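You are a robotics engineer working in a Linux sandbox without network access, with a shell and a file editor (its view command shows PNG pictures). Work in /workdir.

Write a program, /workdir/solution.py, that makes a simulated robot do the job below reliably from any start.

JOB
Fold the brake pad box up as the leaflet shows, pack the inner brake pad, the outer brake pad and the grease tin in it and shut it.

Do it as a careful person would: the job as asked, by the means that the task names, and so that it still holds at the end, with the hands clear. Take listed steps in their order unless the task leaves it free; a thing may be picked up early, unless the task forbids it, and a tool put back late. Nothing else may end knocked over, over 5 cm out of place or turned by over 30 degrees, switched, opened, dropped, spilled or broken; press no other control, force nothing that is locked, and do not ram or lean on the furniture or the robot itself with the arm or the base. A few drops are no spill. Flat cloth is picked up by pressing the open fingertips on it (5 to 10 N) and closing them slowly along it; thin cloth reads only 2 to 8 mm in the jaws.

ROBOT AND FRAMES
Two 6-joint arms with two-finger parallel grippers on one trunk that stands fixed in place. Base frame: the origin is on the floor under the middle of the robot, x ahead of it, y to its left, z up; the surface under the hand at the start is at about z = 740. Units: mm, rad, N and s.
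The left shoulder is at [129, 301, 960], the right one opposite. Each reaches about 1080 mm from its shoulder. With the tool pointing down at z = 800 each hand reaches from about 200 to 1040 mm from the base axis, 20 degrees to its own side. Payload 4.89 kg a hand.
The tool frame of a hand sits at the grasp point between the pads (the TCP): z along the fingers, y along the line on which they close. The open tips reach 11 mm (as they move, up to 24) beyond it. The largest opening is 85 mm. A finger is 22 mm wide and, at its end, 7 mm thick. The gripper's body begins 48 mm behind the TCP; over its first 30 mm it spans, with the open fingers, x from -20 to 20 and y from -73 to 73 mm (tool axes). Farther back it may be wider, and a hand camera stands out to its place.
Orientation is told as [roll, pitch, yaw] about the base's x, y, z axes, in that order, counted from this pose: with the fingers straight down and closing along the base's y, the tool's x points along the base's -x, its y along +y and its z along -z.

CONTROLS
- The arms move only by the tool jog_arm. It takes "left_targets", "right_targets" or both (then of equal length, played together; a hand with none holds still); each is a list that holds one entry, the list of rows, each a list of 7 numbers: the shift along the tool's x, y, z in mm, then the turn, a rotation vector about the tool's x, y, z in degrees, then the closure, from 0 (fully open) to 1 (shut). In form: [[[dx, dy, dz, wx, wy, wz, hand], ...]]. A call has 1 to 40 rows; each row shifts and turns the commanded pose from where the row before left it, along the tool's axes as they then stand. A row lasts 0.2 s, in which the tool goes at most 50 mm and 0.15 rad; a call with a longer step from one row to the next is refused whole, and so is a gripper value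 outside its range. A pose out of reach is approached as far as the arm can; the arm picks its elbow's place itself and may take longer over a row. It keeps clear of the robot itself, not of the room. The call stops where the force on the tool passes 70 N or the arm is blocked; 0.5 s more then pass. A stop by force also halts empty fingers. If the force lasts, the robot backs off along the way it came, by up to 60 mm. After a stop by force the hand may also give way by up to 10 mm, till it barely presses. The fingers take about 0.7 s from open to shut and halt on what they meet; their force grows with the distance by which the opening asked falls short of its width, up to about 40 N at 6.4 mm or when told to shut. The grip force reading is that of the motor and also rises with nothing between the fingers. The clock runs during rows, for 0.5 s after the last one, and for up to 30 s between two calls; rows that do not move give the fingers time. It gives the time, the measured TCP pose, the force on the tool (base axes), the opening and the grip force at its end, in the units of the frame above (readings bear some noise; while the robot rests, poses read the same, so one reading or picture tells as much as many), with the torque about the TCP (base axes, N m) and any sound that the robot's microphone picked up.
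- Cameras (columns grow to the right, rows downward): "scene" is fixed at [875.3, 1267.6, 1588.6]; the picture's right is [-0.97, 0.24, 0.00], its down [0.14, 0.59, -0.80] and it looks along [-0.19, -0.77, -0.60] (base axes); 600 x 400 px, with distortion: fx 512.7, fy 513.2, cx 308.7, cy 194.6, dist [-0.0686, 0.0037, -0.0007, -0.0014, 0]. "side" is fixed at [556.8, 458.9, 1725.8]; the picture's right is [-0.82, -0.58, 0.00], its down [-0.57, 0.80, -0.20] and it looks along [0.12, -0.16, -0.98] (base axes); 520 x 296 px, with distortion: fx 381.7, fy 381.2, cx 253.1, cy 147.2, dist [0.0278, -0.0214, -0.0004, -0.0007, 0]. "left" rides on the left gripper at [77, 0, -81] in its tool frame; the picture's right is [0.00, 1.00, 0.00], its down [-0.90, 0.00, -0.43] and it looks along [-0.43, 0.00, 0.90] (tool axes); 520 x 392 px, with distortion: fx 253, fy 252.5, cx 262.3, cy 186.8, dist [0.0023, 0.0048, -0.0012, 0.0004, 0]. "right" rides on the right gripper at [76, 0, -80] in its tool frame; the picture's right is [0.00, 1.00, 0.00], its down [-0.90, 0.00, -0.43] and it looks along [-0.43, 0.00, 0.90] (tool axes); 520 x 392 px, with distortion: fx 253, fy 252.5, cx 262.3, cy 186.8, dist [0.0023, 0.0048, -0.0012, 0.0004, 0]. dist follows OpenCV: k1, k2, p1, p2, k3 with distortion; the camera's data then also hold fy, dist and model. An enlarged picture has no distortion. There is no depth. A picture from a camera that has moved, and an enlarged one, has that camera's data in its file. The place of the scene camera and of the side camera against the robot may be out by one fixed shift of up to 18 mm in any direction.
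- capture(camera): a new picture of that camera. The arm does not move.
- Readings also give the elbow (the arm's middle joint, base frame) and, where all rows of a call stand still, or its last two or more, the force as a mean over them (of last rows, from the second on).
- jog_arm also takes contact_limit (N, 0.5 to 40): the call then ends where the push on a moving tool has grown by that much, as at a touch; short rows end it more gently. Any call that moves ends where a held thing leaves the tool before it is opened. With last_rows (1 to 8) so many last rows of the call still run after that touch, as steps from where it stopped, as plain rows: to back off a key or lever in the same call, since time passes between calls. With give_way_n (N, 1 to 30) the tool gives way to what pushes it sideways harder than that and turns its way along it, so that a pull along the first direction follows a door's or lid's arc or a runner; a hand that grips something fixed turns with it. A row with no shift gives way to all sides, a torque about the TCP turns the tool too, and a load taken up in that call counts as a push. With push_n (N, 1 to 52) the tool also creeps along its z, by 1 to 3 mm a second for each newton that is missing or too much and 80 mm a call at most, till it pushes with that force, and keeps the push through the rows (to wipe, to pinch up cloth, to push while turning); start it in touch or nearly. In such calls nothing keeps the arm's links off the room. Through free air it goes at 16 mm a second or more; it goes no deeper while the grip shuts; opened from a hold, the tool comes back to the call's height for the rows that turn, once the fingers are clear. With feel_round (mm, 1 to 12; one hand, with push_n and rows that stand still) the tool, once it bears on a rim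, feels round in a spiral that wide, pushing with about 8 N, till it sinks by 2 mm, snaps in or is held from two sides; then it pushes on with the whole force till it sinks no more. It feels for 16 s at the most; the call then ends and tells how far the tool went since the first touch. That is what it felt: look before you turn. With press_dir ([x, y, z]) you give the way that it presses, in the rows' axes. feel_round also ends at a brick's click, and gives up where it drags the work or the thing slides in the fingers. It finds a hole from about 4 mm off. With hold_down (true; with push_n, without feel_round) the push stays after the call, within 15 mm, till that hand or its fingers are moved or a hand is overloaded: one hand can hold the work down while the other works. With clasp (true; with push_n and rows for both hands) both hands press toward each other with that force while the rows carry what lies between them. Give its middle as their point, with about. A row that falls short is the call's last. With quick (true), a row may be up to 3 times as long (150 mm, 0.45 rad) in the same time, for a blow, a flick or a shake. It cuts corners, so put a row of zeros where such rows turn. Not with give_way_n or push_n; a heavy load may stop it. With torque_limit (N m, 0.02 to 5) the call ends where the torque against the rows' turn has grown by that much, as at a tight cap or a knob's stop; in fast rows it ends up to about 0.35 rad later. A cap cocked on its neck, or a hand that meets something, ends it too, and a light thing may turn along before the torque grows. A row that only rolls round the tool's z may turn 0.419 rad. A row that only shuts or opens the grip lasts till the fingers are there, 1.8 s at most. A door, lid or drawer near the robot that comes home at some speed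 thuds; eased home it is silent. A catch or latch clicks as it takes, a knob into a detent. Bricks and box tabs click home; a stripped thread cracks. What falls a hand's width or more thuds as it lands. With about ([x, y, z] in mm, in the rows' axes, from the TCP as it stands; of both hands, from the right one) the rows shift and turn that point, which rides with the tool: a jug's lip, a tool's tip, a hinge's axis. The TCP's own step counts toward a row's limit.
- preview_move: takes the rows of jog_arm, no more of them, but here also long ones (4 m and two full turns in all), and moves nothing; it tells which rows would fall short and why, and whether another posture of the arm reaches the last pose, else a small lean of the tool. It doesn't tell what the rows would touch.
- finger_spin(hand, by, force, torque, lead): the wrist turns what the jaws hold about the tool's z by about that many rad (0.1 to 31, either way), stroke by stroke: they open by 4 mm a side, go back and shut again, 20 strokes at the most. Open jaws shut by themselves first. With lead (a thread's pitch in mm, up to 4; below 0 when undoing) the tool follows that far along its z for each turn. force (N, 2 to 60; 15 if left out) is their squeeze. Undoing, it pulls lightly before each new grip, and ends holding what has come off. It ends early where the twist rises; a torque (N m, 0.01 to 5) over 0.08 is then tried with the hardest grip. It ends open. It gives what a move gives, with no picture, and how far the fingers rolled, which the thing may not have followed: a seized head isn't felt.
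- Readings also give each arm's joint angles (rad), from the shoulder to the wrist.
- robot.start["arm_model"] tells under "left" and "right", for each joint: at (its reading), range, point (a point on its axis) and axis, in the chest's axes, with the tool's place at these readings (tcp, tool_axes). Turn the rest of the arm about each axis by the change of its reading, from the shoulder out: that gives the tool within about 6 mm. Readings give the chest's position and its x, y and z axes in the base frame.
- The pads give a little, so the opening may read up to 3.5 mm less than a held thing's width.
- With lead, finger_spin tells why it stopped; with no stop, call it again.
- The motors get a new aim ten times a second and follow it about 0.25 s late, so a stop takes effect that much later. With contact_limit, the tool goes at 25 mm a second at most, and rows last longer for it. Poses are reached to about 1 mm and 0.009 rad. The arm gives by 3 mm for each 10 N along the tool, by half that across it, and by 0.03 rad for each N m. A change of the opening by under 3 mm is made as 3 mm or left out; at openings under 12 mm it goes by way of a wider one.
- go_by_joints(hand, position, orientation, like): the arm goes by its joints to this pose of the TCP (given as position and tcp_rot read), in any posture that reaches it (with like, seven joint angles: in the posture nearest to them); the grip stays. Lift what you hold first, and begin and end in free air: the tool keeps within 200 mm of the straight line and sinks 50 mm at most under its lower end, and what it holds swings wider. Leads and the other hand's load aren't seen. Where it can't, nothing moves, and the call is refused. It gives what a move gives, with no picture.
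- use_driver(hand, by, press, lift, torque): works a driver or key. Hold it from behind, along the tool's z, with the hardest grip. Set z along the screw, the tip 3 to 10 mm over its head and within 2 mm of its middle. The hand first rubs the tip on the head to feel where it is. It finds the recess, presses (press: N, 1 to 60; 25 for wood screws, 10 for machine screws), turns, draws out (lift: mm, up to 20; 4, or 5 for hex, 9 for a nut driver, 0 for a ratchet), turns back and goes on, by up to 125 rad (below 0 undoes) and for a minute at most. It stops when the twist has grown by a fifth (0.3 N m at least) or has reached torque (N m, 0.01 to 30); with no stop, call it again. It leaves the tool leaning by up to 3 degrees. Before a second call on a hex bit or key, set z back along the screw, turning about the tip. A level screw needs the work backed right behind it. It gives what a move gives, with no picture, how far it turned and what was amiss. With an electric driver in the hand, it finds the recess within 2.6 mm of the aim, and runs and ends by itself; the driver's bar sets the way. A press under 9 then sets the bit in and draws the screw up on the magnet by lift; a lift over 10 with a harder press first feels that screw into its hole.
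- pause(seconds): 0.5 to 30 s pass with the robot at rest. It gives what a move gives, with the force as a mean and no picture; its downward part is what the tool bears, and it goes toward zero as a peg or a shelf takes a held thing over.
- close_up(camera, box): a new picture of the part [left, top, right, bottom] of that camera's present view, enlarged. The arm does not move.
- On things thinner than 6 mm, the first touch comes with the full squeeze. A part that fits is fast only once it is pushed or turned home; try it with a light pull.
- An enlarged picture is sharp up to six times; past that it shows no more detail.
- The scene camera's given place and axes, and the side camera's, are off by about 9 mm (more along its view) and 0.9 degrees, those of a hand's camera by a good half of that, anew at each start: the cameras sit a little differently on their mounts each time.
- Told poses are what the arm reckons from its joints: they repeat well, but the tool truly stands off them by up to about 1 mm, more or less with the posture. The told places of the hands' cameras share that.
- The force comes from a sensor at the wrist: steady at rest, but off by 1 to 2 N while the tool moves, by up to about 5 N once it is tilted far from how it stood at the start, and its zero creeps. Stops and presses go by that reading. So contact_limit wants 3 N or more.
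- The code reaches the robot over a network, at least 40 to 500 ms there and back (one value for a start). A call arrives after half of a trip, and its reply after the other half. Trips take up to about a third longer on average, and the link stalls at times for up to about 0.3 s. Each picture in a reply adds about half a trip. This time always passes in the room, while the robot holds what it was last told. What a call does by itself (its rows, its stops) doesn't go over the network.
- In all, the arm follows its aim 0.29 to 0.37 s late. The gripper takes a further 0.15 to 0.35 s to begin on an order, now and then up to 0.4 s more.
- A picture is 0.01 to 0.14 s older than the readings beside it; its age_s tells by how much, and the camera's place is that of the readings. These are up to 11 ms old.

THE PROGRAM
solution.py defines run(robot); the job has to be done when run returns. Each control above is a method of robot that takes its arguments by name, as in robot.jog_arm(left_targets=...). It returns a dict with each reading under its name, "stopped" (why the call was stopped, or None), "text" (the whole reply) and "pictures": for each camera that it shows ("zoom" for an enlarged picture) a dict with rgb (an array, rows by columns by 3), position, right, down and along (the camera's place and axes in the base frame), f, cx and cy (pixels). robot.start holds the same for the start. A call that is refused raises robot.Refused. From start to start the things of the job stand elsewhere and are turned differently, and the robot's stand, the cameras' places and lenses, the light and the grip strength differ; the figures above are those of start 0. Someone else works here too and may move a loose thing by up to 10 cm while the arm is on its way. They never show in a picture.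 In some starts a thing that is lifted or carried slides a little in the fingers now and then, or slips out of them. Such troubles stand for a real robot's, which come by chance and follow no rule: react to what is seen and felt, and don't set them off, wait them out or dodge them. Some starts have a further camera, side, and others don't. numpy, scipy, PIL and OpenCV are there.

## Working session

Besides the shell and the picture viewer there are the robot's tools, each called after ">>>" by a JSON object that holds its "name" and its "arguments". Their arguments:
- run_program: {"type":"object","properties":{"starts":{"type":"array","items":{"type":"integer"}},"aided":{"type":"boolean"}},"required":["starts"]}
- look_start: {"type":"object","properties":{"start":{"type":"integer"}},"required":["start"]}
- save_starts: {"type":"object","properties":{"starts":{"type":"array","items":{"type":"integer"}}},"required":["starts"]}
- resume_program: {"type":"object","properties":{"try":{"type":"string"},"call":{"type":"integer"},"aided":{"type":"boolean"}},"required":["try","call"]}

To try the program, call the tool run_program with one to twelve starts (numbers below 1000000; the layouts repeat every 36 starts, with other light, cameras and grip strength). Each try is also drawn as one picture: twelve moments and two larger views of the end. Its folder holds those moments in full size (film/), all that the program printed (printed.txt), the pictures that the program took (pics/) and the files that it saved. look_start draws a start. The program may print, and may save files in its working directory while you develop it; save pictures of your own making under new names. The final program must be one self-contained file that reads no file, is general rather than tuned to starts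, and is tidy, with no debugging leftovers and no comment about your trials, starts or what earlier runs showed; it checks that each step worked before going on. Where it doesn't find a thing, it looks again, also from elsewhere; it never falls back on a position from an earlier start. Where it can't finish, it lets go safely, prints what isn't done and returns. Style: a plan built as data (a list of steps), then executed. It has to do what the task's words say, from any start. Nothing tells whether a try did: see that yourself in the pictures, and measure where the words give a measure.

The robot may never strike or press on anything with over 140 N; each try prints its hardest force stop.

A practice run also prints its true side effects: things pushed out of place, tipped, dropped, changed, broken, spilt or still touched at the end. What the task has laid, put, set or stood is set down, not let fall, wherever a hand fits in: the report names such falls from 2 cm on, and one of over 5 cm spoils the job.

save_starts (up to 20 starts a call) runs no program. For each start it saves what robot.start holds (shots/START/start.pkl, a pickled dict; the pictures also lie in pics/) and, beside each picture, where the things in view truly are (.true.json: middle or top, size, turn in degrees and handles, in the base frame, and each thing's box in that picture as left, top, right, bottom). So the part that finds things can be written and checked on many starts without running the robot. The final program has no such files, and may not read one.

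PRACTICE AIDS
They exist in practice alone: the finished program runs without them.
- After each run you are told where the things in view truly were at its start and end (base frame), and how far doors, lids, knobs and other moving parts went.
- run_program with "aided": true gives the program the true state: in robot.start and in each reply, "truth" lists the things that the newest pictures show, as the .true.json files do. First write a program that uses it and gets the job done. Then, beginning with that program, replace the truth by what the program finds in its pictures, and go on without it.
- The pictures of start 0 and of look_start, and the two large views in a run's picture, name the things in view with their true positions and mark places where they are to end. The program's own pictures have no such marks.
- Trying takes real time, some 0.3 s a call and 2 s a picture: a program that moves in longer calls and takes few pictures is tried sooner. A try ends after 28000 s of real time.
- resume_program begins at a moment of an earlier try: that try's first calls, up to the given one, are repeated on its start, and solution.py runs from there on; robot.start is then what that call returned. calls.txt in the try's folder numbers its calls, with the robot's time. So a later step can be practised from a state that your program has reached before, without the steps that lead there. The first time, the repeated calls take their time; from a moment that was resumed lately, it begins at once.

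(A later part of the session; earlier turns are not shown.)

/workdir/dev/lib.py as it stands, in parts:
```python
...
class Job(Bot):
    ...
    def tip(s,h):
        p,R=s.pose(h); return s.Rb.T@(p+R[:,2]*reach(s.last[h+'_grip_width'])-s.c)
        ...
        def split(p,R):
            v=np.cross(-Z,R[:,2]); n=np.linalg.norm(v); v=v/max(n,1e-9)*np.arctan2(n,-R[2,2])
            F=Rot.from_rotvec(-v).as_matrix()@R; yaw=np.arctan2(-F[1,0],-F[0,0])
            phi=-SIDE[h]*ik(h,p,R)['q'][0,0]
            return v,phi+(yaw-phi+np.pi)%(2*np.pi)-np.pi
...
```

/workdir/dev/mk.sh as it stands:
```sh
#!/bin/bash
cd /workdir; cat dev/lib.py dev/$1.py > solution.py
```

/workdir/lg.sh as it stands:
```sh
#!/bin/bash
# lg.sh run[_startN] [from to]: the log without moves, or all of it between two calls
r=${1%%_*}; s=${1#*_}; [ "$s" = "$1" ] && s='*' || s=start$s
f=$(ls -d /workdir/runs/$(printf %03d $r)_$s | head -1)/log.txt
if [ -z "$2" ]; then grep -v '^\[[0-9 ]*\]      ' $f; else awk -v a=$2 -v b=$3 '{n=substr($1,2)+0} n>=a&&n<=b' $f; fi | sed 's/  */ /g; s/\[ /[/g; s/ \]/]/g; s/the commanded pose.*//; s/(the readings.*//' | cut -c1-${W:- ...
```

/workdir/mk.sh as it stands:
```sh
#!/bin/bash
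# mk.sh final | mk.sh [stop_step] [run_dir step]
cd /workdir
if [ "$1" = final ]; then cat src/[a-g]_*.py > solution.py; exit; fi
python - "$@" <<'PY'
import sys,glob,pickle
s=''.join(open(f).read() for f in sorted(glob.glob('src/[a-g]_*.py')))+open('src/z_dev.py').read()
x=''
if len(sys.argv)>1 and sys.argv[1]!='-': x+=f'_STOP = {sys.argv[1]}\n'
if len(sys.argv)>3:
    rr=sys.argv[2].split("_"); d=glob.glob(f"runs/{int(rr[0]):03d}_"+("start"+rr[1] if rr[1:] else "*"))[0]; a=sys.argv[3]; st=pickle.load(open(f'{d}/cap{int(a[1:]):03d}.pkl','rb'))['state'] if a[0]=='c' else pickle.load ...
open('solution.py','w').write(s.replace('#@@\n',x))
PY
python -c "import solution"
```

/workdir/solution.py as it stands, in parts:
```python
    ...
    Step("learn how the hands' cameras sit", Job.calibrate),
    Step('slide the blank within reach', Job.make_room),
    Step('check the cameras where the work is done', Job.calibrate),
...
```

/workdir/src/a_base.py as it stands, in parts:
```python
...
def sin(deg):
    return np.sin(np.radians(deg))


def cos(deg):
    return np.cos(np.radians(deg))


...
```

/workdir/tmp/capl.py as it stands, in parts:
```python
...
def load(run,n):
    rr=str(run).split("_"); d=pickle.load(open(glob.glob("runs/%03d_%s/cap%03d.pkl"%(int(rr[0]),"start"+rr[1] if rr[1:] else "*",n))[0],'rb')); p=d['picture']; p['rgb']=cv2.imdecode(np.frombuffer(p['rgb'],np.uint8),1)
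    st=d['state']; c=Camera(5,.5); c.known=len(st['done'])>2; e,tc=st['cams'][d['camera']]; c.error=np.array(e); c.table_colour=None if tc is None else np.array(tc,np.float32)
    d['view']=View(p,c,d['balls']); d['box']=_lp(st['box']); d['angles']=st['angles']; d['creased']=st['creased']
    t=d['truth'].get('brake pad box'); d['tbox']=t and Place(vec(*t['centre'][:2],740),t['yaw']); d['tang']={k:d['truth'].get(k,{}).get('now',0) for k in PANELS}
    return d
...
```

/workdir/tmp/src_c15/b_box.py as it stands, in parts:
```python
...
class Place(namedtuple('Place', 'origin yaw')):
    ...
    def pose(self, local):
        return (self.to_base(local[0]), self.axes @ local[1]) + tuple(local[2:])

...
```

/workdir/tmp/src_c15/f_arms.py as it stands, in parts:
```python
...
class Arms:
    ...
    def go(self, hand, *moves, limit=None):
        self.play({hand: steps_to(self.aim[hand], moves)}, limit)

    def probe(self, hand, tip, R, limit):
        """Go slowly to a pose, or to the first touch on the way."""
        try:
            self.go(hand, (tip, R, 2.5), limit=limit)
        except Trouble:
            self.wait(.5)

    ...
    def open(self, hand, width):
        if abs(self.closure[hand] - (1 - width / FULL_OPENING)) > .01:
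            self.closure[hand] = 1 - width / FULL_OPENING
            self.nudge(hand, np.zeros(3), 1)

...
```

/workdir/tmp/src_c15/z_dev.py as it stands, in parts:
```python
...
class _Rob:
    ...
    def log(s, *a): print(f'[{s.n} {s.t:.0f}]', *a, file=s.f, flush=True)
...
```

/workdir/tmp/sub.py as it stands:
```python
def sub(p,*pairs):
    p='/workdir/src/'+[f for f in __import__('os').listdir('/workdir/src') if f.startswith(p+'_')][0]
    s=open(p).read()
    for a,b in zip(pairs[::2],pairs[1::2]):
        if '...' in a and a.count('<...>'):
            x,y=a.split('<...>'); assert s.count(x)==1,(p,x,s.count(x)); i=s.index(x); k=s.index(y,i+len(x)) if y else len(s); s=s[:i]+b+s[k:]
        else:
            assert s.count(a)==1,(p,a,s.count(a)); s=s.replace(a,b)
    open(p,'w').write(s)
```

View /workdir/tmp/v.png

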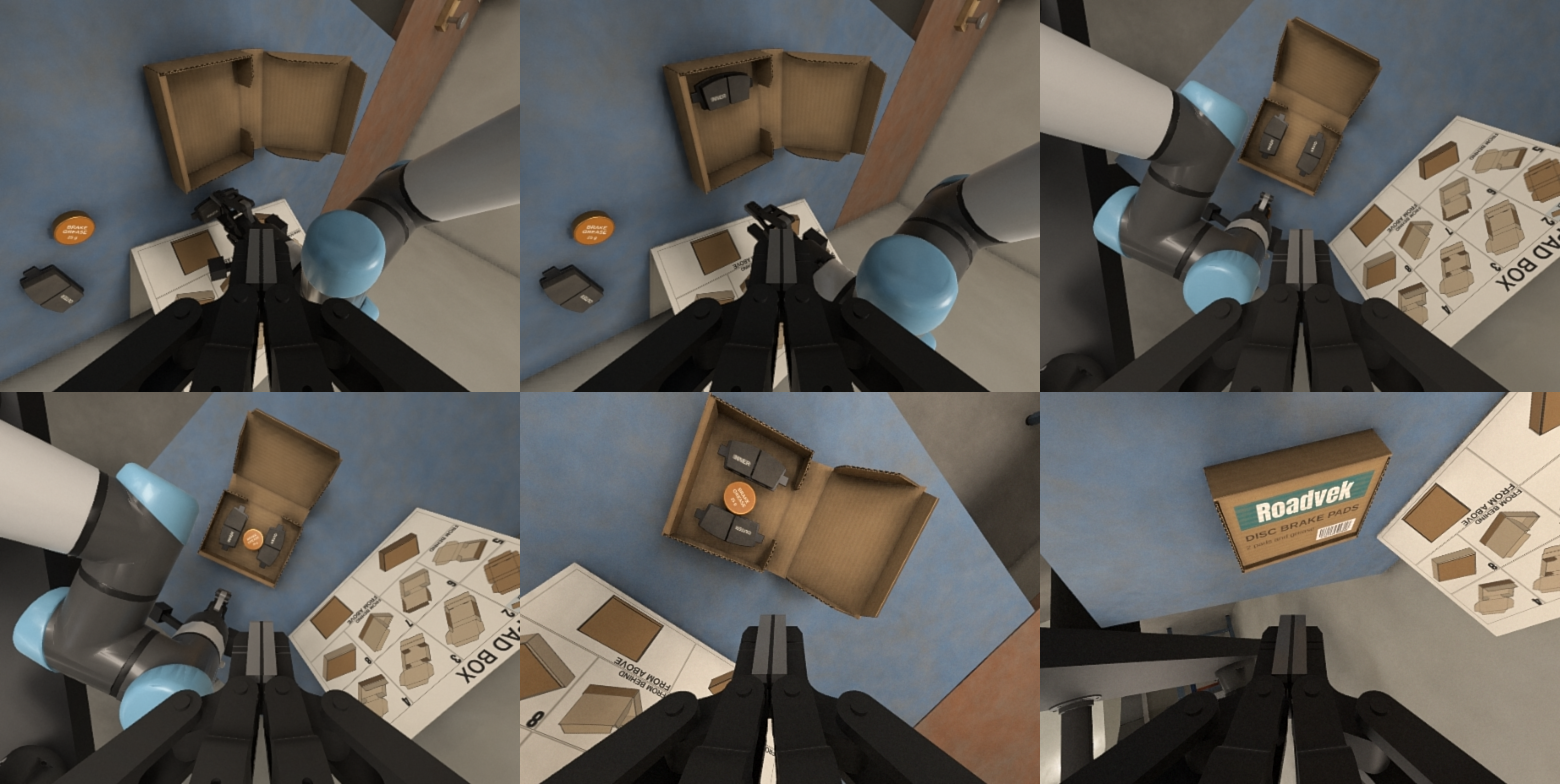

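```bash
cd /workdir; python - <<'E'
import glob,pickle,numpy as np
rows=[]
for d in sorted(glob.glob('runs/*_start*')):
    if not 95<=int(d[5:8])<=107: continue
    caps=sorted(glob.glob(d+'/cap*.pkl'))
    if not caps: continue
    c=pickle.load(open(caps[-1],'rb')); t=c['truth']
    if len(c['state']['packed'])<3: continue
    b=t['brake pad box']; a=np.radians(b['yaw']); R=np.array([[np.cos(a),-np.sin(a)],[np.sin(a),np.cos(a)]])
    r=[]
    for k in ('inner brake pad','grease tin','outer brake pad'):
        l=(np.array(t[k]['centre'][:2])-b['centre'][:2])@R; r+=[round(l[0]),round(l[1]),t[k]['centre'][2],t[k]['tilt']]
    rows.append((d[5:],r))
A=np.array([r for _,r in rows]); print(len(A)); print(np.round(np.percentile(A,[0,5,50,95,100],axis=0),1))
for d,r in rows:
    if max(r[2],r[6],r[10])>752.5: print(d,r)
E
```

```text
44
[[-5.10e+01 -1.00e+00  7.52e+02  0.00e+00 -5.00e+00  0.00e+00  7.52e+02
   0.00e+00  4.60e+01 -2.00e+00  7.52e+02  0.00e+00]
 [-5.10e+01  0.00e+00  7.52e+02  0.00e+00 -2.00e+00  1.20e+00  7.52e+02
   0.00e+00  4.70e+01  1.00e-01  7.52e+02  0.00e+00]
 [-4.90e+01  3.00e+00  7.52e+02  0.00e+00  1.00e+00  3.00e+00  7.52e+02
   0.00e+00  4.90e+01  4.00e+00  7.52e+02  0.00e+00]
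 [-4.60e+01  5.00e+00  7.52e+02  0.00e+00  2.00e+00  5.90e+00  7.52e+02
   0.00e+00  5.00e+01  6.00e+00  7.52e+02  0.00e+00]
 [-4.50e+01  6.00e+00  7.52e+02  0.00e+00  2.00e+00  7.00e+00  7.55e+02
   8.00e+00  5.10e+01  7.00e+00  7.52e+02  0.00e+00]]
105_start75 [-48, 3, 752.0, 0, -5, 4, 755.0, 8, 50, 4, 752.0, 0]
```

```bash
cd /workdir/tmp; python - <<'E'
from sub import sub
sub('g', """        arms.probe(hand, tip - 2 * Z, R, 5)
        if arms.pose(hand)[0][2] > tip[2] + leeway:
""", """        arms.probe(hand, tip - 2 * Z, R, 5)
        for aside in (4, -4, 0):    # a thing that stops high may have caught on its neighbour's edge
            high, goal = arms.pose(hand)[0][2] - tip[2], tip + aside * R[:, 0]
            if 3 < high < leeway:
                arms.go(hand, (arms.pose(hand)[0] + 3 * Z, R, 4), (goal + (high + 3) * Z, R, 4))
                arms.probe(hand, goal - 2 * Z, R, 5)
        if arms.pose(hand)[0][2] > tip[2] + leeway:
""")
E
cd ..; ./lg.sh 105_75 | tail -22 | cut -c1-170; ./mk.sh - 105_75 17; sed -n 60,127p src/z_dev.py
```

```text
[367 984] see share 0.99 moved 1.7 box [718.7 15.] 338.4 err [-0.3 -0.1] -0.6 | fw=90/89 wt=90/89 iw=90/90 bw=30/31 lid=22/23 flap=54/51? ls=96/92 lfe=89/90 lbe=88/87 lw=
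[374 1000] sight_thing [674.2 33.8 743.] -113.6 score 0.84 from [674.2 35.8 743.] -111.6
[374 1000] ===== 15 pack the outer brake pad
[377 1011] sight_thing [956.6 80.8 740.] 25.0 score 0.85 from [958.6 83.8 740.] 20.0
[378 1011] label ('outer brake pad', np.float32(0.6882889))
[378 1011] thing outer brake pad [956.6 80.8 740.] 25.0 err [-0.4 -2.2] 0.0
[378 1011] slide ['left'] 9 [956.6 80.8] 25 -> [926.6 155.8] 25
[388 1037] sight_thing [927.6 154.8 740.] 19.0 score 0.87 from [929.6 155.8 740.] 20.0
[389 1037] label ('outer brake pad', np.float32(0.6475594))
[389 1037] thing outer brake pad [927.6 154.8 740.] 19.0 err [-2.4 -0.2] 0.0
[398 1073] see share 0.98 moved 2.4 box [718.7 13.5] 338.9 err [1.6 -2.1] -0.1 | fw=90/89 wt=90/89 iw=90/90 bw=30/30 lid=22/23 flap=54/51? ls=96/91 lfe=89/90 lbe=88/87 lw
[406 1090] sight_thing [767.5 -0.4 743.] 67.9 score 0.85 from [765.5 -1.4 743.] 68.9
[406 1090] ===== 16 pack the grease tin
[409 1098] sight_thing [805.6 -216.2 740.] 0.0 score 0.87 from [805.6 -216.2 740.] 0.0
[409 1098] thing grease tin [805.6 -216.2 740.] 0.0 err [1.6 -2.2] -82.0
[418 1118] see share 0.98 moved 3.4 box [717.8 15.8] 338.4 err [-2.4 -0.] -0.6 | fw=90/89 wt=90/89 iw=90/90 bw=30/30 lid=22/23? flap=54/51 ls=96/91? lfe=89/90 lbe=88/87? 
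[426 1136] sight_thing [718.9 18.6 743.] 158.4 score 0.60 from [718.9 18.6 743.] 158.4
[426 1136] ===== 17 shut the lid and tuck in its flap
[429 1144] see share 0.98 moved 2.8 box [719.5 14.3] 338.7 err [-0.2 -0.8] -0.3 | fw=90/89 wt=90/89 iw=90/90 bw=30/30? lid=22/23 flap=54/51 ls=96/91? lfe=89/90 lbe=88/87?
[436 1159] see share 0.95 moved 1.3 box [719.9 13.3] 338.8 err [0.6 -1.7] -0.2 | fw=90/89 wt=90/89 iw=90/90 bw=30/30? lid=22/23 flap=54/51 ls=96/91 lfe=89/90 lbe=88/87? l
[448 1204] see share 0.93 moved 2.8 box [718. 14.4] 338.5 err [-2. -0.4] -0.5 | fw=90/89? wt=90/89 iw=90/90? bw=86/87 lid=92/94 flap=84/85 ls=96/91 lfe=89/90 lbe=88/89 lw
[449 1209] END cpu 51
runs/105_start75 call 426
    R = j.robot; R.caps += 1; p = dict(view.picture); p['rgb'] = cv2.imencode('.png', p['rgb'])[1].tobytes()
    _pk.dump(dict(picture=p, camera=camera, state=_state(j), balls=[j.arms.posture(h).balls[0] for h in HANDS], truth={k: R.truth[k] for k in R.truth}, fresh=R.fresh, poses={h: j.arms.pose(h) for h in HANDS}), open(f'cap{R.n:03d}.pkl', 'wb'))
_wrap(Job, 'capture', _cap)
_wrap(Job, 'see_box', lambda j, out, *a, **k: j.robot.log(f'see share {_LAST[0].share:.2f} moved {out:.1f}', _cmp(j)))
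def _thing(j, out, name):
    p, t = j.room.things[name], j.robot.truth.get(name)
    j.robot.log('thing', name, p.origin, round(p.yaw, 1), *(['err', p.origin[:2] - t['centre'][:2], round((p.yaw - t['yaw'] + 90) % 180 - 90, 1)] if t else []))
_wrap(Job, 'look_at_thing', _thing)
_wrap(Job, 'slide', None, lambda j, c, places, f: j.robot.log('slide', list(c), f, places[0].origin[:2], round(places[0].yaw), '->', places[-1].origin[:2], round(places[-1].yaw)))
_JOB = [None]; _LAST = [None]
def _play(a, out, paths, limit=None):
    j = _JOB[0]; b = j.room.box
    for h in paths:
        tip = a.pose(h)[0]
        if b is not None and tip[2] < 870: j.robot.log('    ', h, len(paths[h]), 'tip', b.to_local(tip), 'aim', b.to_local(a.aim[h][0]), 'push', a.push(h) @ b.axes, 'other', a.push(OTHER[h]) @ b.axes, f'w {a.opening(h):.0f}')
_wrap(Arms, 'play', _play)
def _logged(name, show):
    old = globals()[name]
    def new(*a, **k):
        t0 = _time.process_time(); out = old(*a, **k); show(out, _time.process_time() - t0, *a); return out
    globals()[name] = new
def _sb(out, dt, *a): _LAST[0] = out; (out.share < .8 or dt > 4) and _JOB[0].robot.log(f'  sight_box share {out.share:.2f} cpu {dt:.1f}')
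_logged('sight_box', _sb)
_logged('sight_thing', lambda out, dt, v, s, p: _JOB[0].robot.log(f'  sight_thing {out[0].origin} {out[0].yaw:.1f} score {out[1]:.2f} from {p.origin} {p.yaw:.1f}'))
_logged('read_label', lambda out, dt, *a: _JOB[0].robot.log('  label', out))
_logged('work_place', lambda out, dt, *a: _JOB[0].robot.log('  work_place', out, f'cpu {dt:.1f}'))
_init = Trouble.__init__
def _tr(self, *a):
    _init(self, *a); j = _JOB[0]
    if not j or 'changed by as much' in a[0] and 'probe' in [f.name for f in _tb.extract_stack()]: return
    j.robot.log('TROUBLE', a[0][:70], [f.name for f in _tb.extract_stack()[-7:-1] if f.name != 'new'])
    if 'fell short' in a[0] or 'stopped in' in a[0]:
        P = {h: j.arms.posture(h) for h in HANDS}
        j.robot.log('   why', [l[:200] for l in j.arms.reading['text'].split('\n') if ':' not in l[:28] and 'joints allow' not in l][:3], 'gap', between(P['left'].balls, P['right'].balls).round())
        for h in HANDS: j.robot.log('   ', h, 'at', j.arms.pose(h)[0], 'local', j.room.box and j.room.box.to_local(j.arms.pose(h)[0]), 'z', j.arms.pose(h)[1][:, 2].round(2).tolist(), 'roll', P[h].roll.round(), 'slack', P[h].slack.round(), 'push', j.arms.push(h))
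Trouble.__init__ = _tr
_jobinit = Job.__init__
def _ji(self, robot):
    _jobinit(self, robot); _JOB[0] = self
    if _RESUME: _load(self, _RESUME)
Job.__init__ = _ji
_carry = carry_out
class _Stop(Exception): pass
def carry_out(job, step):
    if step.name in job.done:
        job.done.remove(step.name); job.done.sort(key=[s.name for s in PLAN].index); return None
    i = [s.name for s in PLAN].index(step.name); R = job.robot
    if _STOP is not None and i > _STOP: raise _Stop
    _pk.dump(_state(job), open(f'state{i:02d}.pkl', 'wb')); R.log('=====', i, step.name)
    def do(job):
        try: _do(job)
        except Trouble: raise
        except Exception: R.log('BUG', _tb.format_exc()); print('BUG', _tb.format_exc()[-500:]); raise
    _do = step.do
    out = _carry(job, step._replace(do=do))
    if i == 0 and job.room.table: R.log('table', job.room.table, 'leaflet', job.room.leaflet, job.room.things, _cmp(job))
    if i in (1, 3): R.log('cams', {h: job.cameras[h].error for h in HANDS}, _cmp(job))
    if i in (0, 1, 3) and job.room.things and 'box leaflet' in R.truth:
        r = job.room; R.log('survey errs: leaflet', r.leaflet.to_local(np.array(R.truth['box leaflet']['centre']))[:2] - (-1.8, 92.4), round(wrap(r.leaflet.yaw - R.truth['box leaflet']['yaw']), 1), 'table', r.table.origin[:2], round(r.table.yaw, 1), 'things',
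                            [round(min(np.linalg.norm(p.origin[:2] - R.truth[k]['centre'][:2]) for m, p in r.things.items() if SOLIDS[m] is SOLIDS[k])) for k in SOLIDS if k in R.truth])
    return out
_run = run
def run(robot):
    R = _Rob(robot)
    try: _run(R)
    except _Stop: pass
    except Exception: R.log(_tb.format_exc()); print(_tb.format_exc()[-900:])
    R.log('END cpu', round(_time.process_time()))
```

```bash
cd /workdir; ./mk.sh 17 105_75 16; sed -i "/^_RESUME = {/ s/'slide the blank within reach', /'slide the blank within reach', 'check the cameras where the work is done', /" solution.py; grep -c "_RESUME = {.*check the cameras" solution.py
```

```text
runs/105_start75 call 406
1
```

>>> {"name": "resume_program", "arguments": {"try": "105_start75", "call": 406, "aided": true}}

```text
start 75: the program ran to its end; ended at 1145 s after 26 calls; force stops 0; side effects: none; picture: runs/110_start75/film.png
truly, at the start (base frame, mm): brake pad box middle [717.0, 27.0, 741.0], turned -20.0 degrees; inner brake pad middle [1055.0, 321.0, 749.0], turned 82.0 degrees; brake pad box inside top [718.0, 29.0, 743.0], turned -20.0 degrees; outer brake pad middle [957.0, 83.0, 749.0], turned -155.0 degrees; grease tin middle [804.0, -214.0, 749.0], turned 82.0 degrees; brake pad box inner wall middle [667.0, -109.0, 741.0], turned to 0.0 degrees (shut 90.0, open 0.0); brake pad box wall top middle [675.0, -86.0, 741.0], turned to -0.0 degrees (shut 90.0, open 0.0); brake pad box front wall middle [684.0, -63.0, 741.0], turned to -0.0 degrees (shut 90.0, open 0.0); brake pad box right front ear middle [789.0, -104.0, 741.0], turned to -0.0 degrees (shut 90.0, open 0.0); brake pad box left front ear middle [577.0, -26.0, 741.0], turned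 to -0.0 degrees (shut 90.0, open 0.0); brake pad box left lid wing middle [685.0, 240.0, 741.0], turned to 0.0 degrees (shut 90.0, open 0.0); brake pad box right side middle [823.0, -12.0, 741.0], turned to 0.0 degrees (shut 90.0, open 0.0); brake pad box left back ear middle [644.0, 155.0, 741.0], turned to 0.0 degrees (shut 90.0, open 0.0); brake pad box left side middle [611.0, 66.0, 741.0], turned to 0.0 degrees (shut 90.0, open 0.0); brake pad box lid middle [781.0, 202.0, 741.0], turned to 0.0 degrees (shut 90.0, open 0.0); brake pad box lid flap middle [811.0, 283.0, 741.0], turned to 0.0 degrees (shut 90.0, open 0.0)
truly, at the end (base frame, mm): brake pad box middle [720.0, 15.0, 741.0], turned -21.0 degrees; inner brake pad middle [673.0, 35.0, 752.0], turned -114.0 degrees; brake pad box inside top [721.0, 16.0, 743.0], turned -21.0 degrees; outer brake pad middle [768.0, 0.0, 752.0], turned -111.0 degrees; grease tin middle [721.0, 18.0, 752.0], turned 91.0 degrees; brake pad box right front ear middle [755.0, -75.0, 763.0], turned to 89.5 degrees (shut 90.0, open 0.0); brake pad box right side middle [805.0, -18.0, 763.0], turned to 90.2 degrees (shut 90.0, open 0.0); brake pad box wall top middle [694.0, -52.0, 785.0], turned to 89.3 degrees (shut 90.0, open 0.0); brake pad box front wall middle [693.0, -55.0, 763.0], turned to 89.3 degrees (shut 90.0, open 0.0); brake pad box inner wall middle [696.0, -48.0, 763.0], turned to 89.8 degrees (shut 90.0, open 0.0); brake pad box right back ear middle [808.0, 58.0, 763.0], turned to 87.5 degrees (shut 90.0, open 0.0); brake pad box left front ear middle [635.0, -28.0, 762.0], turned to 89.6 degrees (shut 90.0, open 0.0); box leaflet middle [1075.0, -103.0, 873.0], turned -135.0 degrees; brake pad box right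 lid wing middle [852.0, 116.0, 830.0], turned to 91.8 degrees (shut 90.0, open 0.0); brake pad box lid flap middle [788.0, 192.0, 890.0], turned to 50.6 degrees (shut 90.0, open 0.0); brake pad box back wall middle [753.0, 101.0, 752.0], turned to 30.3 degrees (shut 90.0, open 0.0)
truly, parts that move: brake pad box inner wall turns from 90 (shut) to 0 (open) degrees: 0 at the start, 0 to 98.9 on the way, 89.8 at the end; brake pad box wall top turns from 90 (shut) to 0 (open) degrees: -0 at the start, -0 to 99.1 on the way, 89.3 at the end; brake pad box front wall turns from 90 (shut) to 0 (open) degrees: -0 at the start, -0.1 to 90.6 on the way, 89.3 at the end; brake pad box right front ear turns from 90 (shut) to 0 (open) degrees: -0 at the start, -78.9 to 156.7 on the way, 89.5 at the end; brake pad box left front ear turns from 90 (shut) to 0 (open) degrees: -0 at the start, -78.9 to 157.6 on the way, 89.6 at the end; brake pad box left lid wing turns from 90 (shut) to 0 (open) degrees: 0 at the start, 0 to 172 on the way, 93.9 at the end; brake pad box right side turns from 90 (shut) to 0 (open) degrees: 0 at the start, 0 to 161.3 on the way, 90.2 at the end; brake pad box left back ear turns from 90 (shut) to 0 (open) degrees: 0 at the start, -78.9 to 157 on the way, 87.3 at the end
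```

```bash
cd /workdir; tail -22 runs/110_start75/log.txt | cut -c1-170; grep -A12 '^\[418 ' runs/105_start75/log.txt | cut -c1-170
```

```text
[406 1090] ===== 17 pack the grease tin
[408 1098]      right 9 tip [ 182.4 -239.4   98.1] aim [ 182.5 -239.7   98.1] push [-0.1 -0.1 -0.6] other [-0.1  0.4 -2.8] w 0
[409 1098]   sight_thing [ 804.6 -214.2  740. ] 0.0 score 0.85 from [ 805.6 -216.2  740. ] 0.0
[409 1098] thing grease tin [ 804.6 -214.2  740. ] 0.0 err [ 0.6 -0.2] -82.0
[410 1102]      right 10 tip [ 162.3 -180.5   43.8] aim [ 162.1 -181.5   44. ] push [-0.3  1.  -0.4] other [-0.2  0.2 -2.6] w 0
[411 1104]      right 1 tip [ 162.2 -180.6   43.7] aim [ 162.1 -181.5   44. ] push [-0.4  0.9 -0.5] other [ 0.   0.  -2.9] w 62
[412 1105]      right 3 tip [ 162.1 -182.5   44.5] aim [ 162.1 -181.5   44. ] push [-0.2  0.8 -0.4] other [-0.5  0.1 -2.5] w 62
[413 1108]      right 6 tip [ 162.1 -182.2   -1.3] aim [ 162.1 -181.5   -1. ] push [ 0.   0.  -0.2] other [-0.   0.3 -2.8] w 62
[414 1110]      right 1 tip [ 162.1 -182.1   -0.8] aim [ 162.1 -181.5   -1. ] push [-0.3 -0.1 -0.4] other [-0.5  0.5 -2.9] w 46
[415 1111]      right 4 tip [ 162.1 -182.2   29.4] aim [ 162.1 -181.5   29. ] push [-0.6 -0.1  1.3] other [-0.4  0.2 -2.9] w 46
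[416 1113]      right 2 tip [ 160.4 -111.4   29.9] aim [ 160. -110.   30.] push [-0.7 -0.3  0.5] other [ 0.2  0.2 -2.7] w 46
[418 1118] see share 0.98 moved 3.1 box [717.6  15.3] 338.4 err [-2.4 -0.6] -0.6 | fw=90/89 wt=90/89 iw=90/90 bw=30/30 lid=22 flap=54/51 ls=96/91? lfe=89/90 lbe=88/87? lw
[419 1121]      right 11 tip [ 0.3  2.2 58.3] aim [-0.  3. 58.] push [-0.7 -0.2  0.4] other [ 0.4  0.7 -3.5] w 46
[420 1124]      right 3 tip [-0.5  3.9 58.1] aim [-0.  3. 58.] push [-0.6 -0.2  0.4] other [ 0.9  1.  -3.3] w 46
[423 1132]      right 2 tip [-3.   3.1 10.2] aim [-4.   3.   9.9] push [-0.9 -0.1  0.4] other [ 0.3  0.6 -3.5] w 46
[426 1136]      right 3 tip [4.1 3.7 8. ] aim [4.  3.  8.2] push [ 0.4  0.1 -0.1] other [ 0.1  0.8 -3.6] w 46
[429 1140]      right 1 tip [4.1 3.8 4.4] aim [4.2 3.8 4.4] push [ 0.2  0.1 -0.3] other [ 0.4  0.7 -3.2] w 53
[430 1142]      right 6 tip [ 3.7  3.5 74.5] aim [ 4.2  3.8 74.4] push [ 0.4 -0.2  0.2] other [-0.1  0.3 -3.4] w 53
[431 1144]      right 8 tip [ 163.6 -111.    75. ] aim [ 163.1 -111.2   75. ] push [ 0.9 -0.2 -0.2] other [ 0.1  0.3 -3.2] w 53
[432 1144]   sight_thing [719.7  18.1 743. ] 158.4 score 0.58 from [718.7  18.1 743. ] 158.4
[432 1144] END cpu 2
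[418 1118] see share 0.98 moved 3.4 box [717.8  15.8] 338.4 err [-2.4 -0. ] -0.6 | fw=90/89 wt=90/89 iw=90/90 bw=30/30 lid=22/23? flap=54/51 ls=96/91? lfe=89/90 lbe=88/87
[419 1122]      right 11 tip [ 0.9  3.8 57.3] aim [-0.  3. 58.] push [-0.5 -0.9  0.6] other [-0.1  0.5 -2.6] w 46
[420 1124]      right 3 tip [-0.   2.5 58.1] aim [-0.  3. 58.] push [-0.3 -0.8  0.2] other [ 0.2  0.7 -3. ] w 46
[423 1132]      right 1 tip [0.3 3.1 7.8] aim [0.4 2.9 7.5] push [ 0.1 -0.1 -0.8] other [-0.1  0.6 -2.8] w 53
[424 1134]      right 6 tip [-0.1  2.6 77.4] aim [ 0.4  2.9 77.5] push [0.2 0.4 0.3] other [-0.   0.3 -2.7] w 53
[425 1136]      right 8 tip [ 163.2 -111.3   75.3] aim [ 163.6 -111.2   74.3] push [ 0.7 -0.2 -0.2] other [ 0.   0.2 -2.5] w 53
[426 1136]   sight_thing [718.9  18.6 743. ] 158.4 score 0.60 from [718.9  18.6 743. ] 158.4
[426 1136] ===== 17 shut the lid and tuck in its flap
[429 1144] see share 0.98 moved 2.8 box [719.5  14.3] 338.7 err [-0.2 -0.8] -0.3 | fw=90/89 wt=90/89 iw=90/90 bw=30/30? lid=22/23 flap=54/51 ls=96/91? lfe=89/90 lbe=88/87
[430 1148]      right 14 tip [  -0.1 -128.2  105. ] aim [   0.  -128.9  105.3] push [ 0.6 -0.4  0.1] other [-0.2  0.5 -3.4] w 0
[431 1149]      right 3 tip [   0.4 -128.9  105.3] aim [   0.  -128.9  105.3] push [ 0.7 -0.6 -0.1] other [-0.3  0.2 -3.3] w 0
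[432 1152]      right 6 tip [   0.2 -129.    60.9] aim [   0.  -128.9   60.3] push [-0.1  0.3 -0.1] other [-0.4  0.2 -3.2] w 0
[433 1156]      left 16 tip [  0.1 254.   93.1] aim [ -0. 255.  92.] push [-0.8  0.5 -2.6] other [-0.2  0.3  0.5] w 0
```

```bash
cd /workdir; python - <<'E'
import re,glob,numpy as np
z=[]
for f in glob.glob('runs/10[57]_*/log.txt'):
    for l in open(f):
        m=re.search(r' 1 tip \[([^\]]*)\].* w (\d+)$',l)
        if m and 50<=int(m.group(2))<=54:
            t=[float(k) for k in m.group(1).split()]
            if abs(t[0])<60 and abs(t[1])<15: z.append(round(t[2]-2,1))
print(sorted(z))
E
sed -i 's/if 3 < high < leeway/if 3.5 < high < leeway/' src/g_job.py; ./mk.sh
```

```text
[-1.6, -0.9, -0.8, -0.7, -0.4, -0.3, -0.2, -0.1, -0.1, -0.1, -0.1, -0.1, 0.0, 0.0, 0.0, 0.1, 0.1, 0.2, 0.2, 0.2, 0.3, 0.3, 0.3, 0.3, 0.3, 0.3, 0.3, 0.3, 0.3, 0.3, 0.4, 0.4, 0.4, 0.5, 0.5, 0.5, 0.6, 0.6, 0.6, 0.6, 0.7, 0.7, 0.8, 0.8, 0.8, 0.8, 0.9, 0.9, 0.9, 0.9, 0.9, 1.0, 1.0, 1.0, 1.0, 1.0, 1.1, 1.1, 1.1, 1.2, 1.2, 1.2, 1.4, 1.4, 1.4, 1.6, 1.6, 1.6, 1.7, 1.8, 5.8]
```

>>> {"name": "run_program", "arguments": {"starts": [206], "aided": true}}

```text
start 206: the program ran to its end; ended at 1414 s after 534 calls; force stops 0; side effects: none; picture: runs/111_start206/film.png
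truly, at the start (base frame, mm): brake pad box middle [746.0, 282.0, 741.0], turned 99.0 degrees; inner brake pad middle [1027.0, 551.0, 749.0], turned 131.0 degrees; brake pad box inside top [744.0, 281.0, 743.0], turned 99.0 degrees; outer brake pad middle [829.0, 107.0, 749.0], turned 28.0 degrees; grease tin middle [680.0, 33.0, 749.0], turned 133.0 degrees; brake pad box right lid wing middle [543.0, 353.0, 741.0], turned to 0.0 degrees (shut 90.0, open 0.0); brake pad box right back ear middle [634.0, 378.0, 741.0], turned to 0.0 degrees (shut 90.0, open 0.0); brake pad box left lid wing middle [576.0, 149.0, 741.0], turned to 0.0 degrees (shut 90.0, open 0.0); brake pad box right side middle [728.0, 393.0, 741.0], turned to 0.0 degrees (shut 90.0, open 0.0); brake pad box lid middle [562.0, 252.0, 741.0], turned to 0.0 degrees (shut 90.0, open 0.0); brake pad box left back ear middle [670.0, 155.0, 741.0], turned to 0.0 degrees (shut 90.0, open 0.0); brake pad box lid flap middle [477.0, 238.0, 741.0], turned to 0.0 degrees (shut 90.0, open 0.0); brake pad box back wall middle [652.0, 266.0, 741.0], turned to -0.0 degrees (shut 90.0, open 0.0); brake pad box left side middle [764.0, 170.0, 741.0], turned to 0.0 degrees (shut 90.0, open 0.0); brake pad box right front ear middle [824.0, 409.0, 741.0], turned to -0.0 degrees (shut 90.0, open 0.0)
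truly, at the end (base frame, mm): brake pad box middle [508.0, 146.0, 741.0], turned 97.0 degrees; inner brake pad middle [512.0, 98.0, 752.0], turned -173.0 degrees; brake pad box inside top [507.0, 146.0, 743.0], turned 97.0 degrees; outer brake pad middle [499.0, 195.0, 752.0], turned 5.0 degrees; grease tin middle [506.0, 146.0, 752.0], turned 141.0 degrees; brake pad box right side middle [498.0, 237.0, 763.0], turned to 90.9 degrees (shut 90.0, open 0.0); brake pad box right lid wing middle [493.0, 231.0, 765.0], turned to 92.7 degrees (shut 90.0, open 0.0); brake pad box right back ear middle [430.0, 204.0, 762.0], turned to 89.4 degrees (shut 90.0, open 0.0)
truly, parts that move: brake pad box right lid wing turns from 90 (shut) to 0 (open) degrees: 0 at the start, 0 to 172 on the way, 92.7 at the end; brake pad box right back ear turns from 90 (shut) to 0 (open) degrees: 0 at the start, -78.9 to 158.1 on the way, 89.4 at the end; brake pad box left lid wing turns from 90 (shut) to 0 (open) degrees: 0 at the start, 0 to 172 on the way, 94.4 at the end; brake pad box right side turns from 90 (shut) to 0 (open) degrees: 0 at the start, 0 to 161.1 on the way, 90.9 at the end; brake pad box lid turns from 90 (shut) to 0 (open) degrees: 0 at the start, -0.2 to 95.3 on the way, 95.3 at the end; brake pad box left back ear turns from 90 (shut) to 0 (open) degrees: 0 at the start, -78.9 to 155.7 on the way, 89.4 at the end; brake pad box lid flap turns from 90 (shut) to 0 (open) degrees: 0 at the start, 0 to 93.1 on the way, 84.2 at the end; brake pad box back wall turns from 90 (shut) to 0 (open) degrees: -0 at the start, -0.3 to 90.6 on the way, 87.3 at the end
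The box is folded, packed and shut.
```

```bash
cd /workdir; ./lg.sh 111_206 | cut -c1-100 | grep -vE 'label|sight_thing' | head -100
```

```text
[0 0] ===== 0 find the blank and the parts
[4 0] table Place(origin=array([853.9, 240.7, 740.]), yaw=44.5) leaflet Place(origin=array([971.8, 1
[4 0] ===== 1 learn how the hands' cameras sit
[18 39] see share 1.00 moved 2.4 box [745. 282.9] 99.0 err [1.1 0.8] 0.0 | 
[21 44] cams {'left': array([-6. , -2.8, -0.4, -0.1, 0.5, 0.4]), 'right': array([0.2, -0.8, -2.4, -0
[21 44] ===== 2 slide the blank within reach
[21 44] work_place Place(origin=array([645.7, 181.6, 740.]), yaw=np.float64(99.09846847143571)) cpu 
[27 63] thing inner brake pad [1025.7 551.8 740.] 129.0 err [-1.3 0.8] -2.0
[27 63] work_place Place(origin=array([645.7, 181.6, 740.]), yaw=np.float64(99.09846847143571)) cpu 
[31 80] thing outer brake pad [829.7 107.8 740.] 28.0 err [0.7 0.8] 0.0
[43 106] work_place Place(origin=array([645.7, 181.6, 740.]), yaw=np.float64(99.09846847143571)) cpu
[45 113] thing grease tin [678.7 33.8 740.] 0.0 err [-1.3 0.8] 47.0
[57 140] work_place Place(origin=array([645.7, 181.6, 740.]), yaw=np.float64(99.09846847143571)) cpu
[57 140] slide ['left'] 15 [745.7 281.6] 99 -> [625.7 161.6] 99
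[72 174] see share 0.99 moved 30.3 box [668.1 193.] 96.5 err [0. -0.1] -0.5 | 
[72 174] work_place Place(origin=array([648.1, 153. , 740.]), yaw=np.float64(96.48095645512322)) cpu
[72 174] slide ['left'] 15 [668.1 193.] 96 -> [644.1 145.] 96
[84 199] see share 1.00 moved 14.7 box [657.4 162.5] 95.7 err [0.4 -0.4] -0.3 | 
[84 199] work_place Place(origin=array([637.4, 162.5, 740.]), yaw=np.float64(95.74792283062702)) cpu
[84 199] slide ['left'] 15 [657.4 162.5] 96 -> [633.4 162.5] 96
[94 222] see share 1.00 moved 7.5 box [644.7 162.2] 95.8 err [0.2 0.3] -0.2 | 
[94 222] work_place Place(origin=array([644.7, 162.2, 740.]), yaw=np.float64(95.81072588252165)) cpu
[94 222] ===== 3 check the cameras where the work is done
[107 255] see share 0.99 moved 1.0 box [645. 161.2] 95.9 err [-0.8 0.] -0.1 | 
[110 260] cams {'left': array([-6.5, -3.3, -0.4, -0.2, 0.6, 0.4]), 'right': array([0.2, -1.2, -1.6, 
[110 260] survey errs: leaflet [-6.7 1.4] -0.5 table [860.9 234.] 44.5 things [3, 2, 1]
[110 260] ===== 4 fold up the left side
[117 278] see share 0.99 moved 0.7 box [644.6 161.3] 95.7 err [0.3 0.3] -0.3 | 
[140 344] see share 1.00 moved 3.0 box [647.5 162.] 95.7 err [0.1 0.5] -0.3 | ls=97/96 lfe=-44/-45? 
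[140 344] ===== 5 fold up the right side
[149 369] see share 0.99 moved 0.5 box [647.9 162.2] 95.8 err [0.2 0.1] -0.2 | ls=97/96 lfe=-44/-45 
[172 441] see share 0.95 moved 2.2 box [648. 161.5] 96.6 err [-0.4 1.] -0.4 | ls=97/96 lfe=-44/-45 l
[172 441] ===== 6 fold in the left ears
[180 461] see share 1.00 moved 1.3 box [649.1 162.3] 96.6 err [0.3 -0.1] -0.4 | ls=97/96 lfe=-44/-45
[197 519] see share 1.00 moved 0.8 box [649.2 161.6] 96.6 err [-0.3 0.8] -0.4 | ls=94/92 lfe=89/87 l
[197 519] ===== 7 fold in the right ears
[205 541] see share 0.98 moved 0.9 box [649.6 162.1] 96.7 err [0.2 0.3] -0.3 | ls=94/92 lfe=89/87 lb
[222 605] see share 1.00 moved 1.0 box [650.5 162.4] 96.6 err [0.4 0.4] -0.4 | ls=94/92 lfe=89/87 lb
[222 605] ===== 8 fold up the front wall and roll it over the ears
[229 622] see share 0.99 moved 0.4 box [650.7 162.2] 96.6 err [0.3 0.2] -0.4 | ls=94/92 lfe=89/87 lb
[259 701] SOUND heard: click, click
[272 732] see share 1.00 moved 2.4 box [652.8 163.4] 96.5 err [-0.6 0.3] -0.5 | fw=89/89? wt=90/91 i
[272 732] ===== 9 fold the lid's left wing
[280 753] see share 1.00 moved 0.7 box [653.3 163.8] 96.6 err [-0.2 -0.2] -0.4 | fw=89/89? wt=90/91?
[303 817] see share 0.98 moved 2.4 box [653.3 162.3] 96.0 err [0.4 0.7] 0.0 | fw=89/89 wt=90/91 iw=9
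[303 817] ===== 10 fold the lid's right wing
[311 836] see share 0.99 moved 0.8 box [653.1 162.8] 96.2 err [0.9 0.8] 0.2 | fw=89/89? wt=90/91? iw
[335 903] see share 1.00 moved 3.8 box [655.5 164.7] 96.6 err [0.8 0.4] -0.4 | fw=89/89 wt=90/91 iw=
[335 903] ===== 11 fold the lid's flap
[342 917] see share 0.99 moved 0.5 box [655.2 165.] 96.5 err [1. 0.7] -0.5 | fw=89/89? wt=90/91 iw=9
[366 970] see share 0.99 moved 3.4 box [657.5 164.1] 96.0 err [-0.8 0.6] 0.0 | fw=89/89? wt=90/91 iw
[366 970] ===== 12 crease the lid
[374 987] see share 0.99 moved 0.4 box [657.8 164.] 96.1 err [-0.9 0.3] 0.1 | fw=89/89 wt=90/91 iw=9
[393 1037] see share 1.00 moved 1.1 box [658.4 164.6] 96.0 err [-0.4 -0.4] -0.0 | fw=89/89? wt=90/91
[393 1037] ===== 13 raise the back wall
[401 1060] see share 0.98 moved 1.5 box [657.2 164.3] 95.9 err [-0.6 0.9] -0.1 | fw=89/89 wt=90/91 i
[414 1106] see share 0.99 moved 2.2 box [659.2 164.2] 95.7 err [-0.8 -0.1] -0.3 | fw=89/89? wt=90/91
[414 1106] ===== 14 make sure of room for shutting
[414 1106] work_place Place(origin=array([479.2, 144.2, 740.]), yaw=np.float64(95.72785807394759)) c
[414 1106] slide ['left'] 15 [659.2 164.2] 96 -> [470.2 143.2] 96
[430 1139] sight_box share 0.72 cpu 0.7
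[430 1139] TROUBLE the box isn't seen where it should be ['choose', 'make_room', 'slide_box', 'look_
[432 1142] see share 0.99 moved 9.3 box [509.3 146.3] 96.7 err [0.2 -1.3] -0.3 | fw=89/89? wt=90/91 
[432 1142] work_place Place(origin=array([509.3, 146.3, 740.]), yaw=np.float64(96.65453419942442)) c
[432 1142] ===== 15 pack the inner brake pad
[438 1156] thing inner brake pad [1025.9 552. 740.] 129.0 err [-1.1 1.] -2.0
[438 1156] slide ['left'] 9 [1025.9 552.] 129 -> [950.9 552.] 129
[450 1184] thing inner brake pad [951.9 551. 740.] 134.0 err [-2.1 -0.] 0.0
[459 1206] sight_box share 0.80 cpu 0.5
[459 1206] see share 0.80 moved 2.3 box [507.3 146.1] 96.5 err [0.2 0.7] -0.5 | fw=89/89 wt=90/91 iw
[467 1225] ===== 16 pack the outer brake pad
[471 1232] thing outer brake pad [709.9 -59. 740.] 30.0 err [-0.1 -1.] 2.0
[480 1256] see share 0.96 moved 0.6 box [507.3 145.5] 96.4 err [0.6 0.6] -0.6 | fw=89/89 wt=90/91 iw
[488 1276] ===== 17 pack the grease tin
[491 1283] thing grease tin [590.9 -41. 740.] 0.0 err [0.9 1.] 46.0
[500 1309] see share 1.00 moved 1.1 box [507.6 146.4] 96.5 err [0.4 0.3] -0.5 | fw=89/89 wt=90/91 iw
[508 1327] ===== 18 shut the lid and tuck in its flap
[511 1335] TROUBLE the box isn't seen where it should be ['carry_out', 'do', 'shut', 'look_at_box', 
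[513 1338] see share 0.90 moved 2.4 box [509.5 146.8] 96.8 err [0.6 -1.6] -0.2 | fw=89/89? wt=90/91 
[521 1361] see share 0.97 moved 2.0 box [508.6 148.1] 96.6 err [2. -0.8] -0.4 | fw=89/89 wt=90/91 iw
[533 1410] see share 0.98 moved 2.1 box [508.6 146.2] 96.5 err [0.1 -0.6] -0.5 | fw=89/89? wt=90/91 
[534 1414] END cpu 72
```

```bash
cd /workdir; awk 'length>120 {print FILENAME":"FNR": "length}' src/[a-g]_*.py; ./mk.sh final; python -c "import solution"; md5sum solution.py; cp solution.py tmp/final_v2.py
```

```text
20ad98752d5cd479961ef840403c8cb3  solution.py
```

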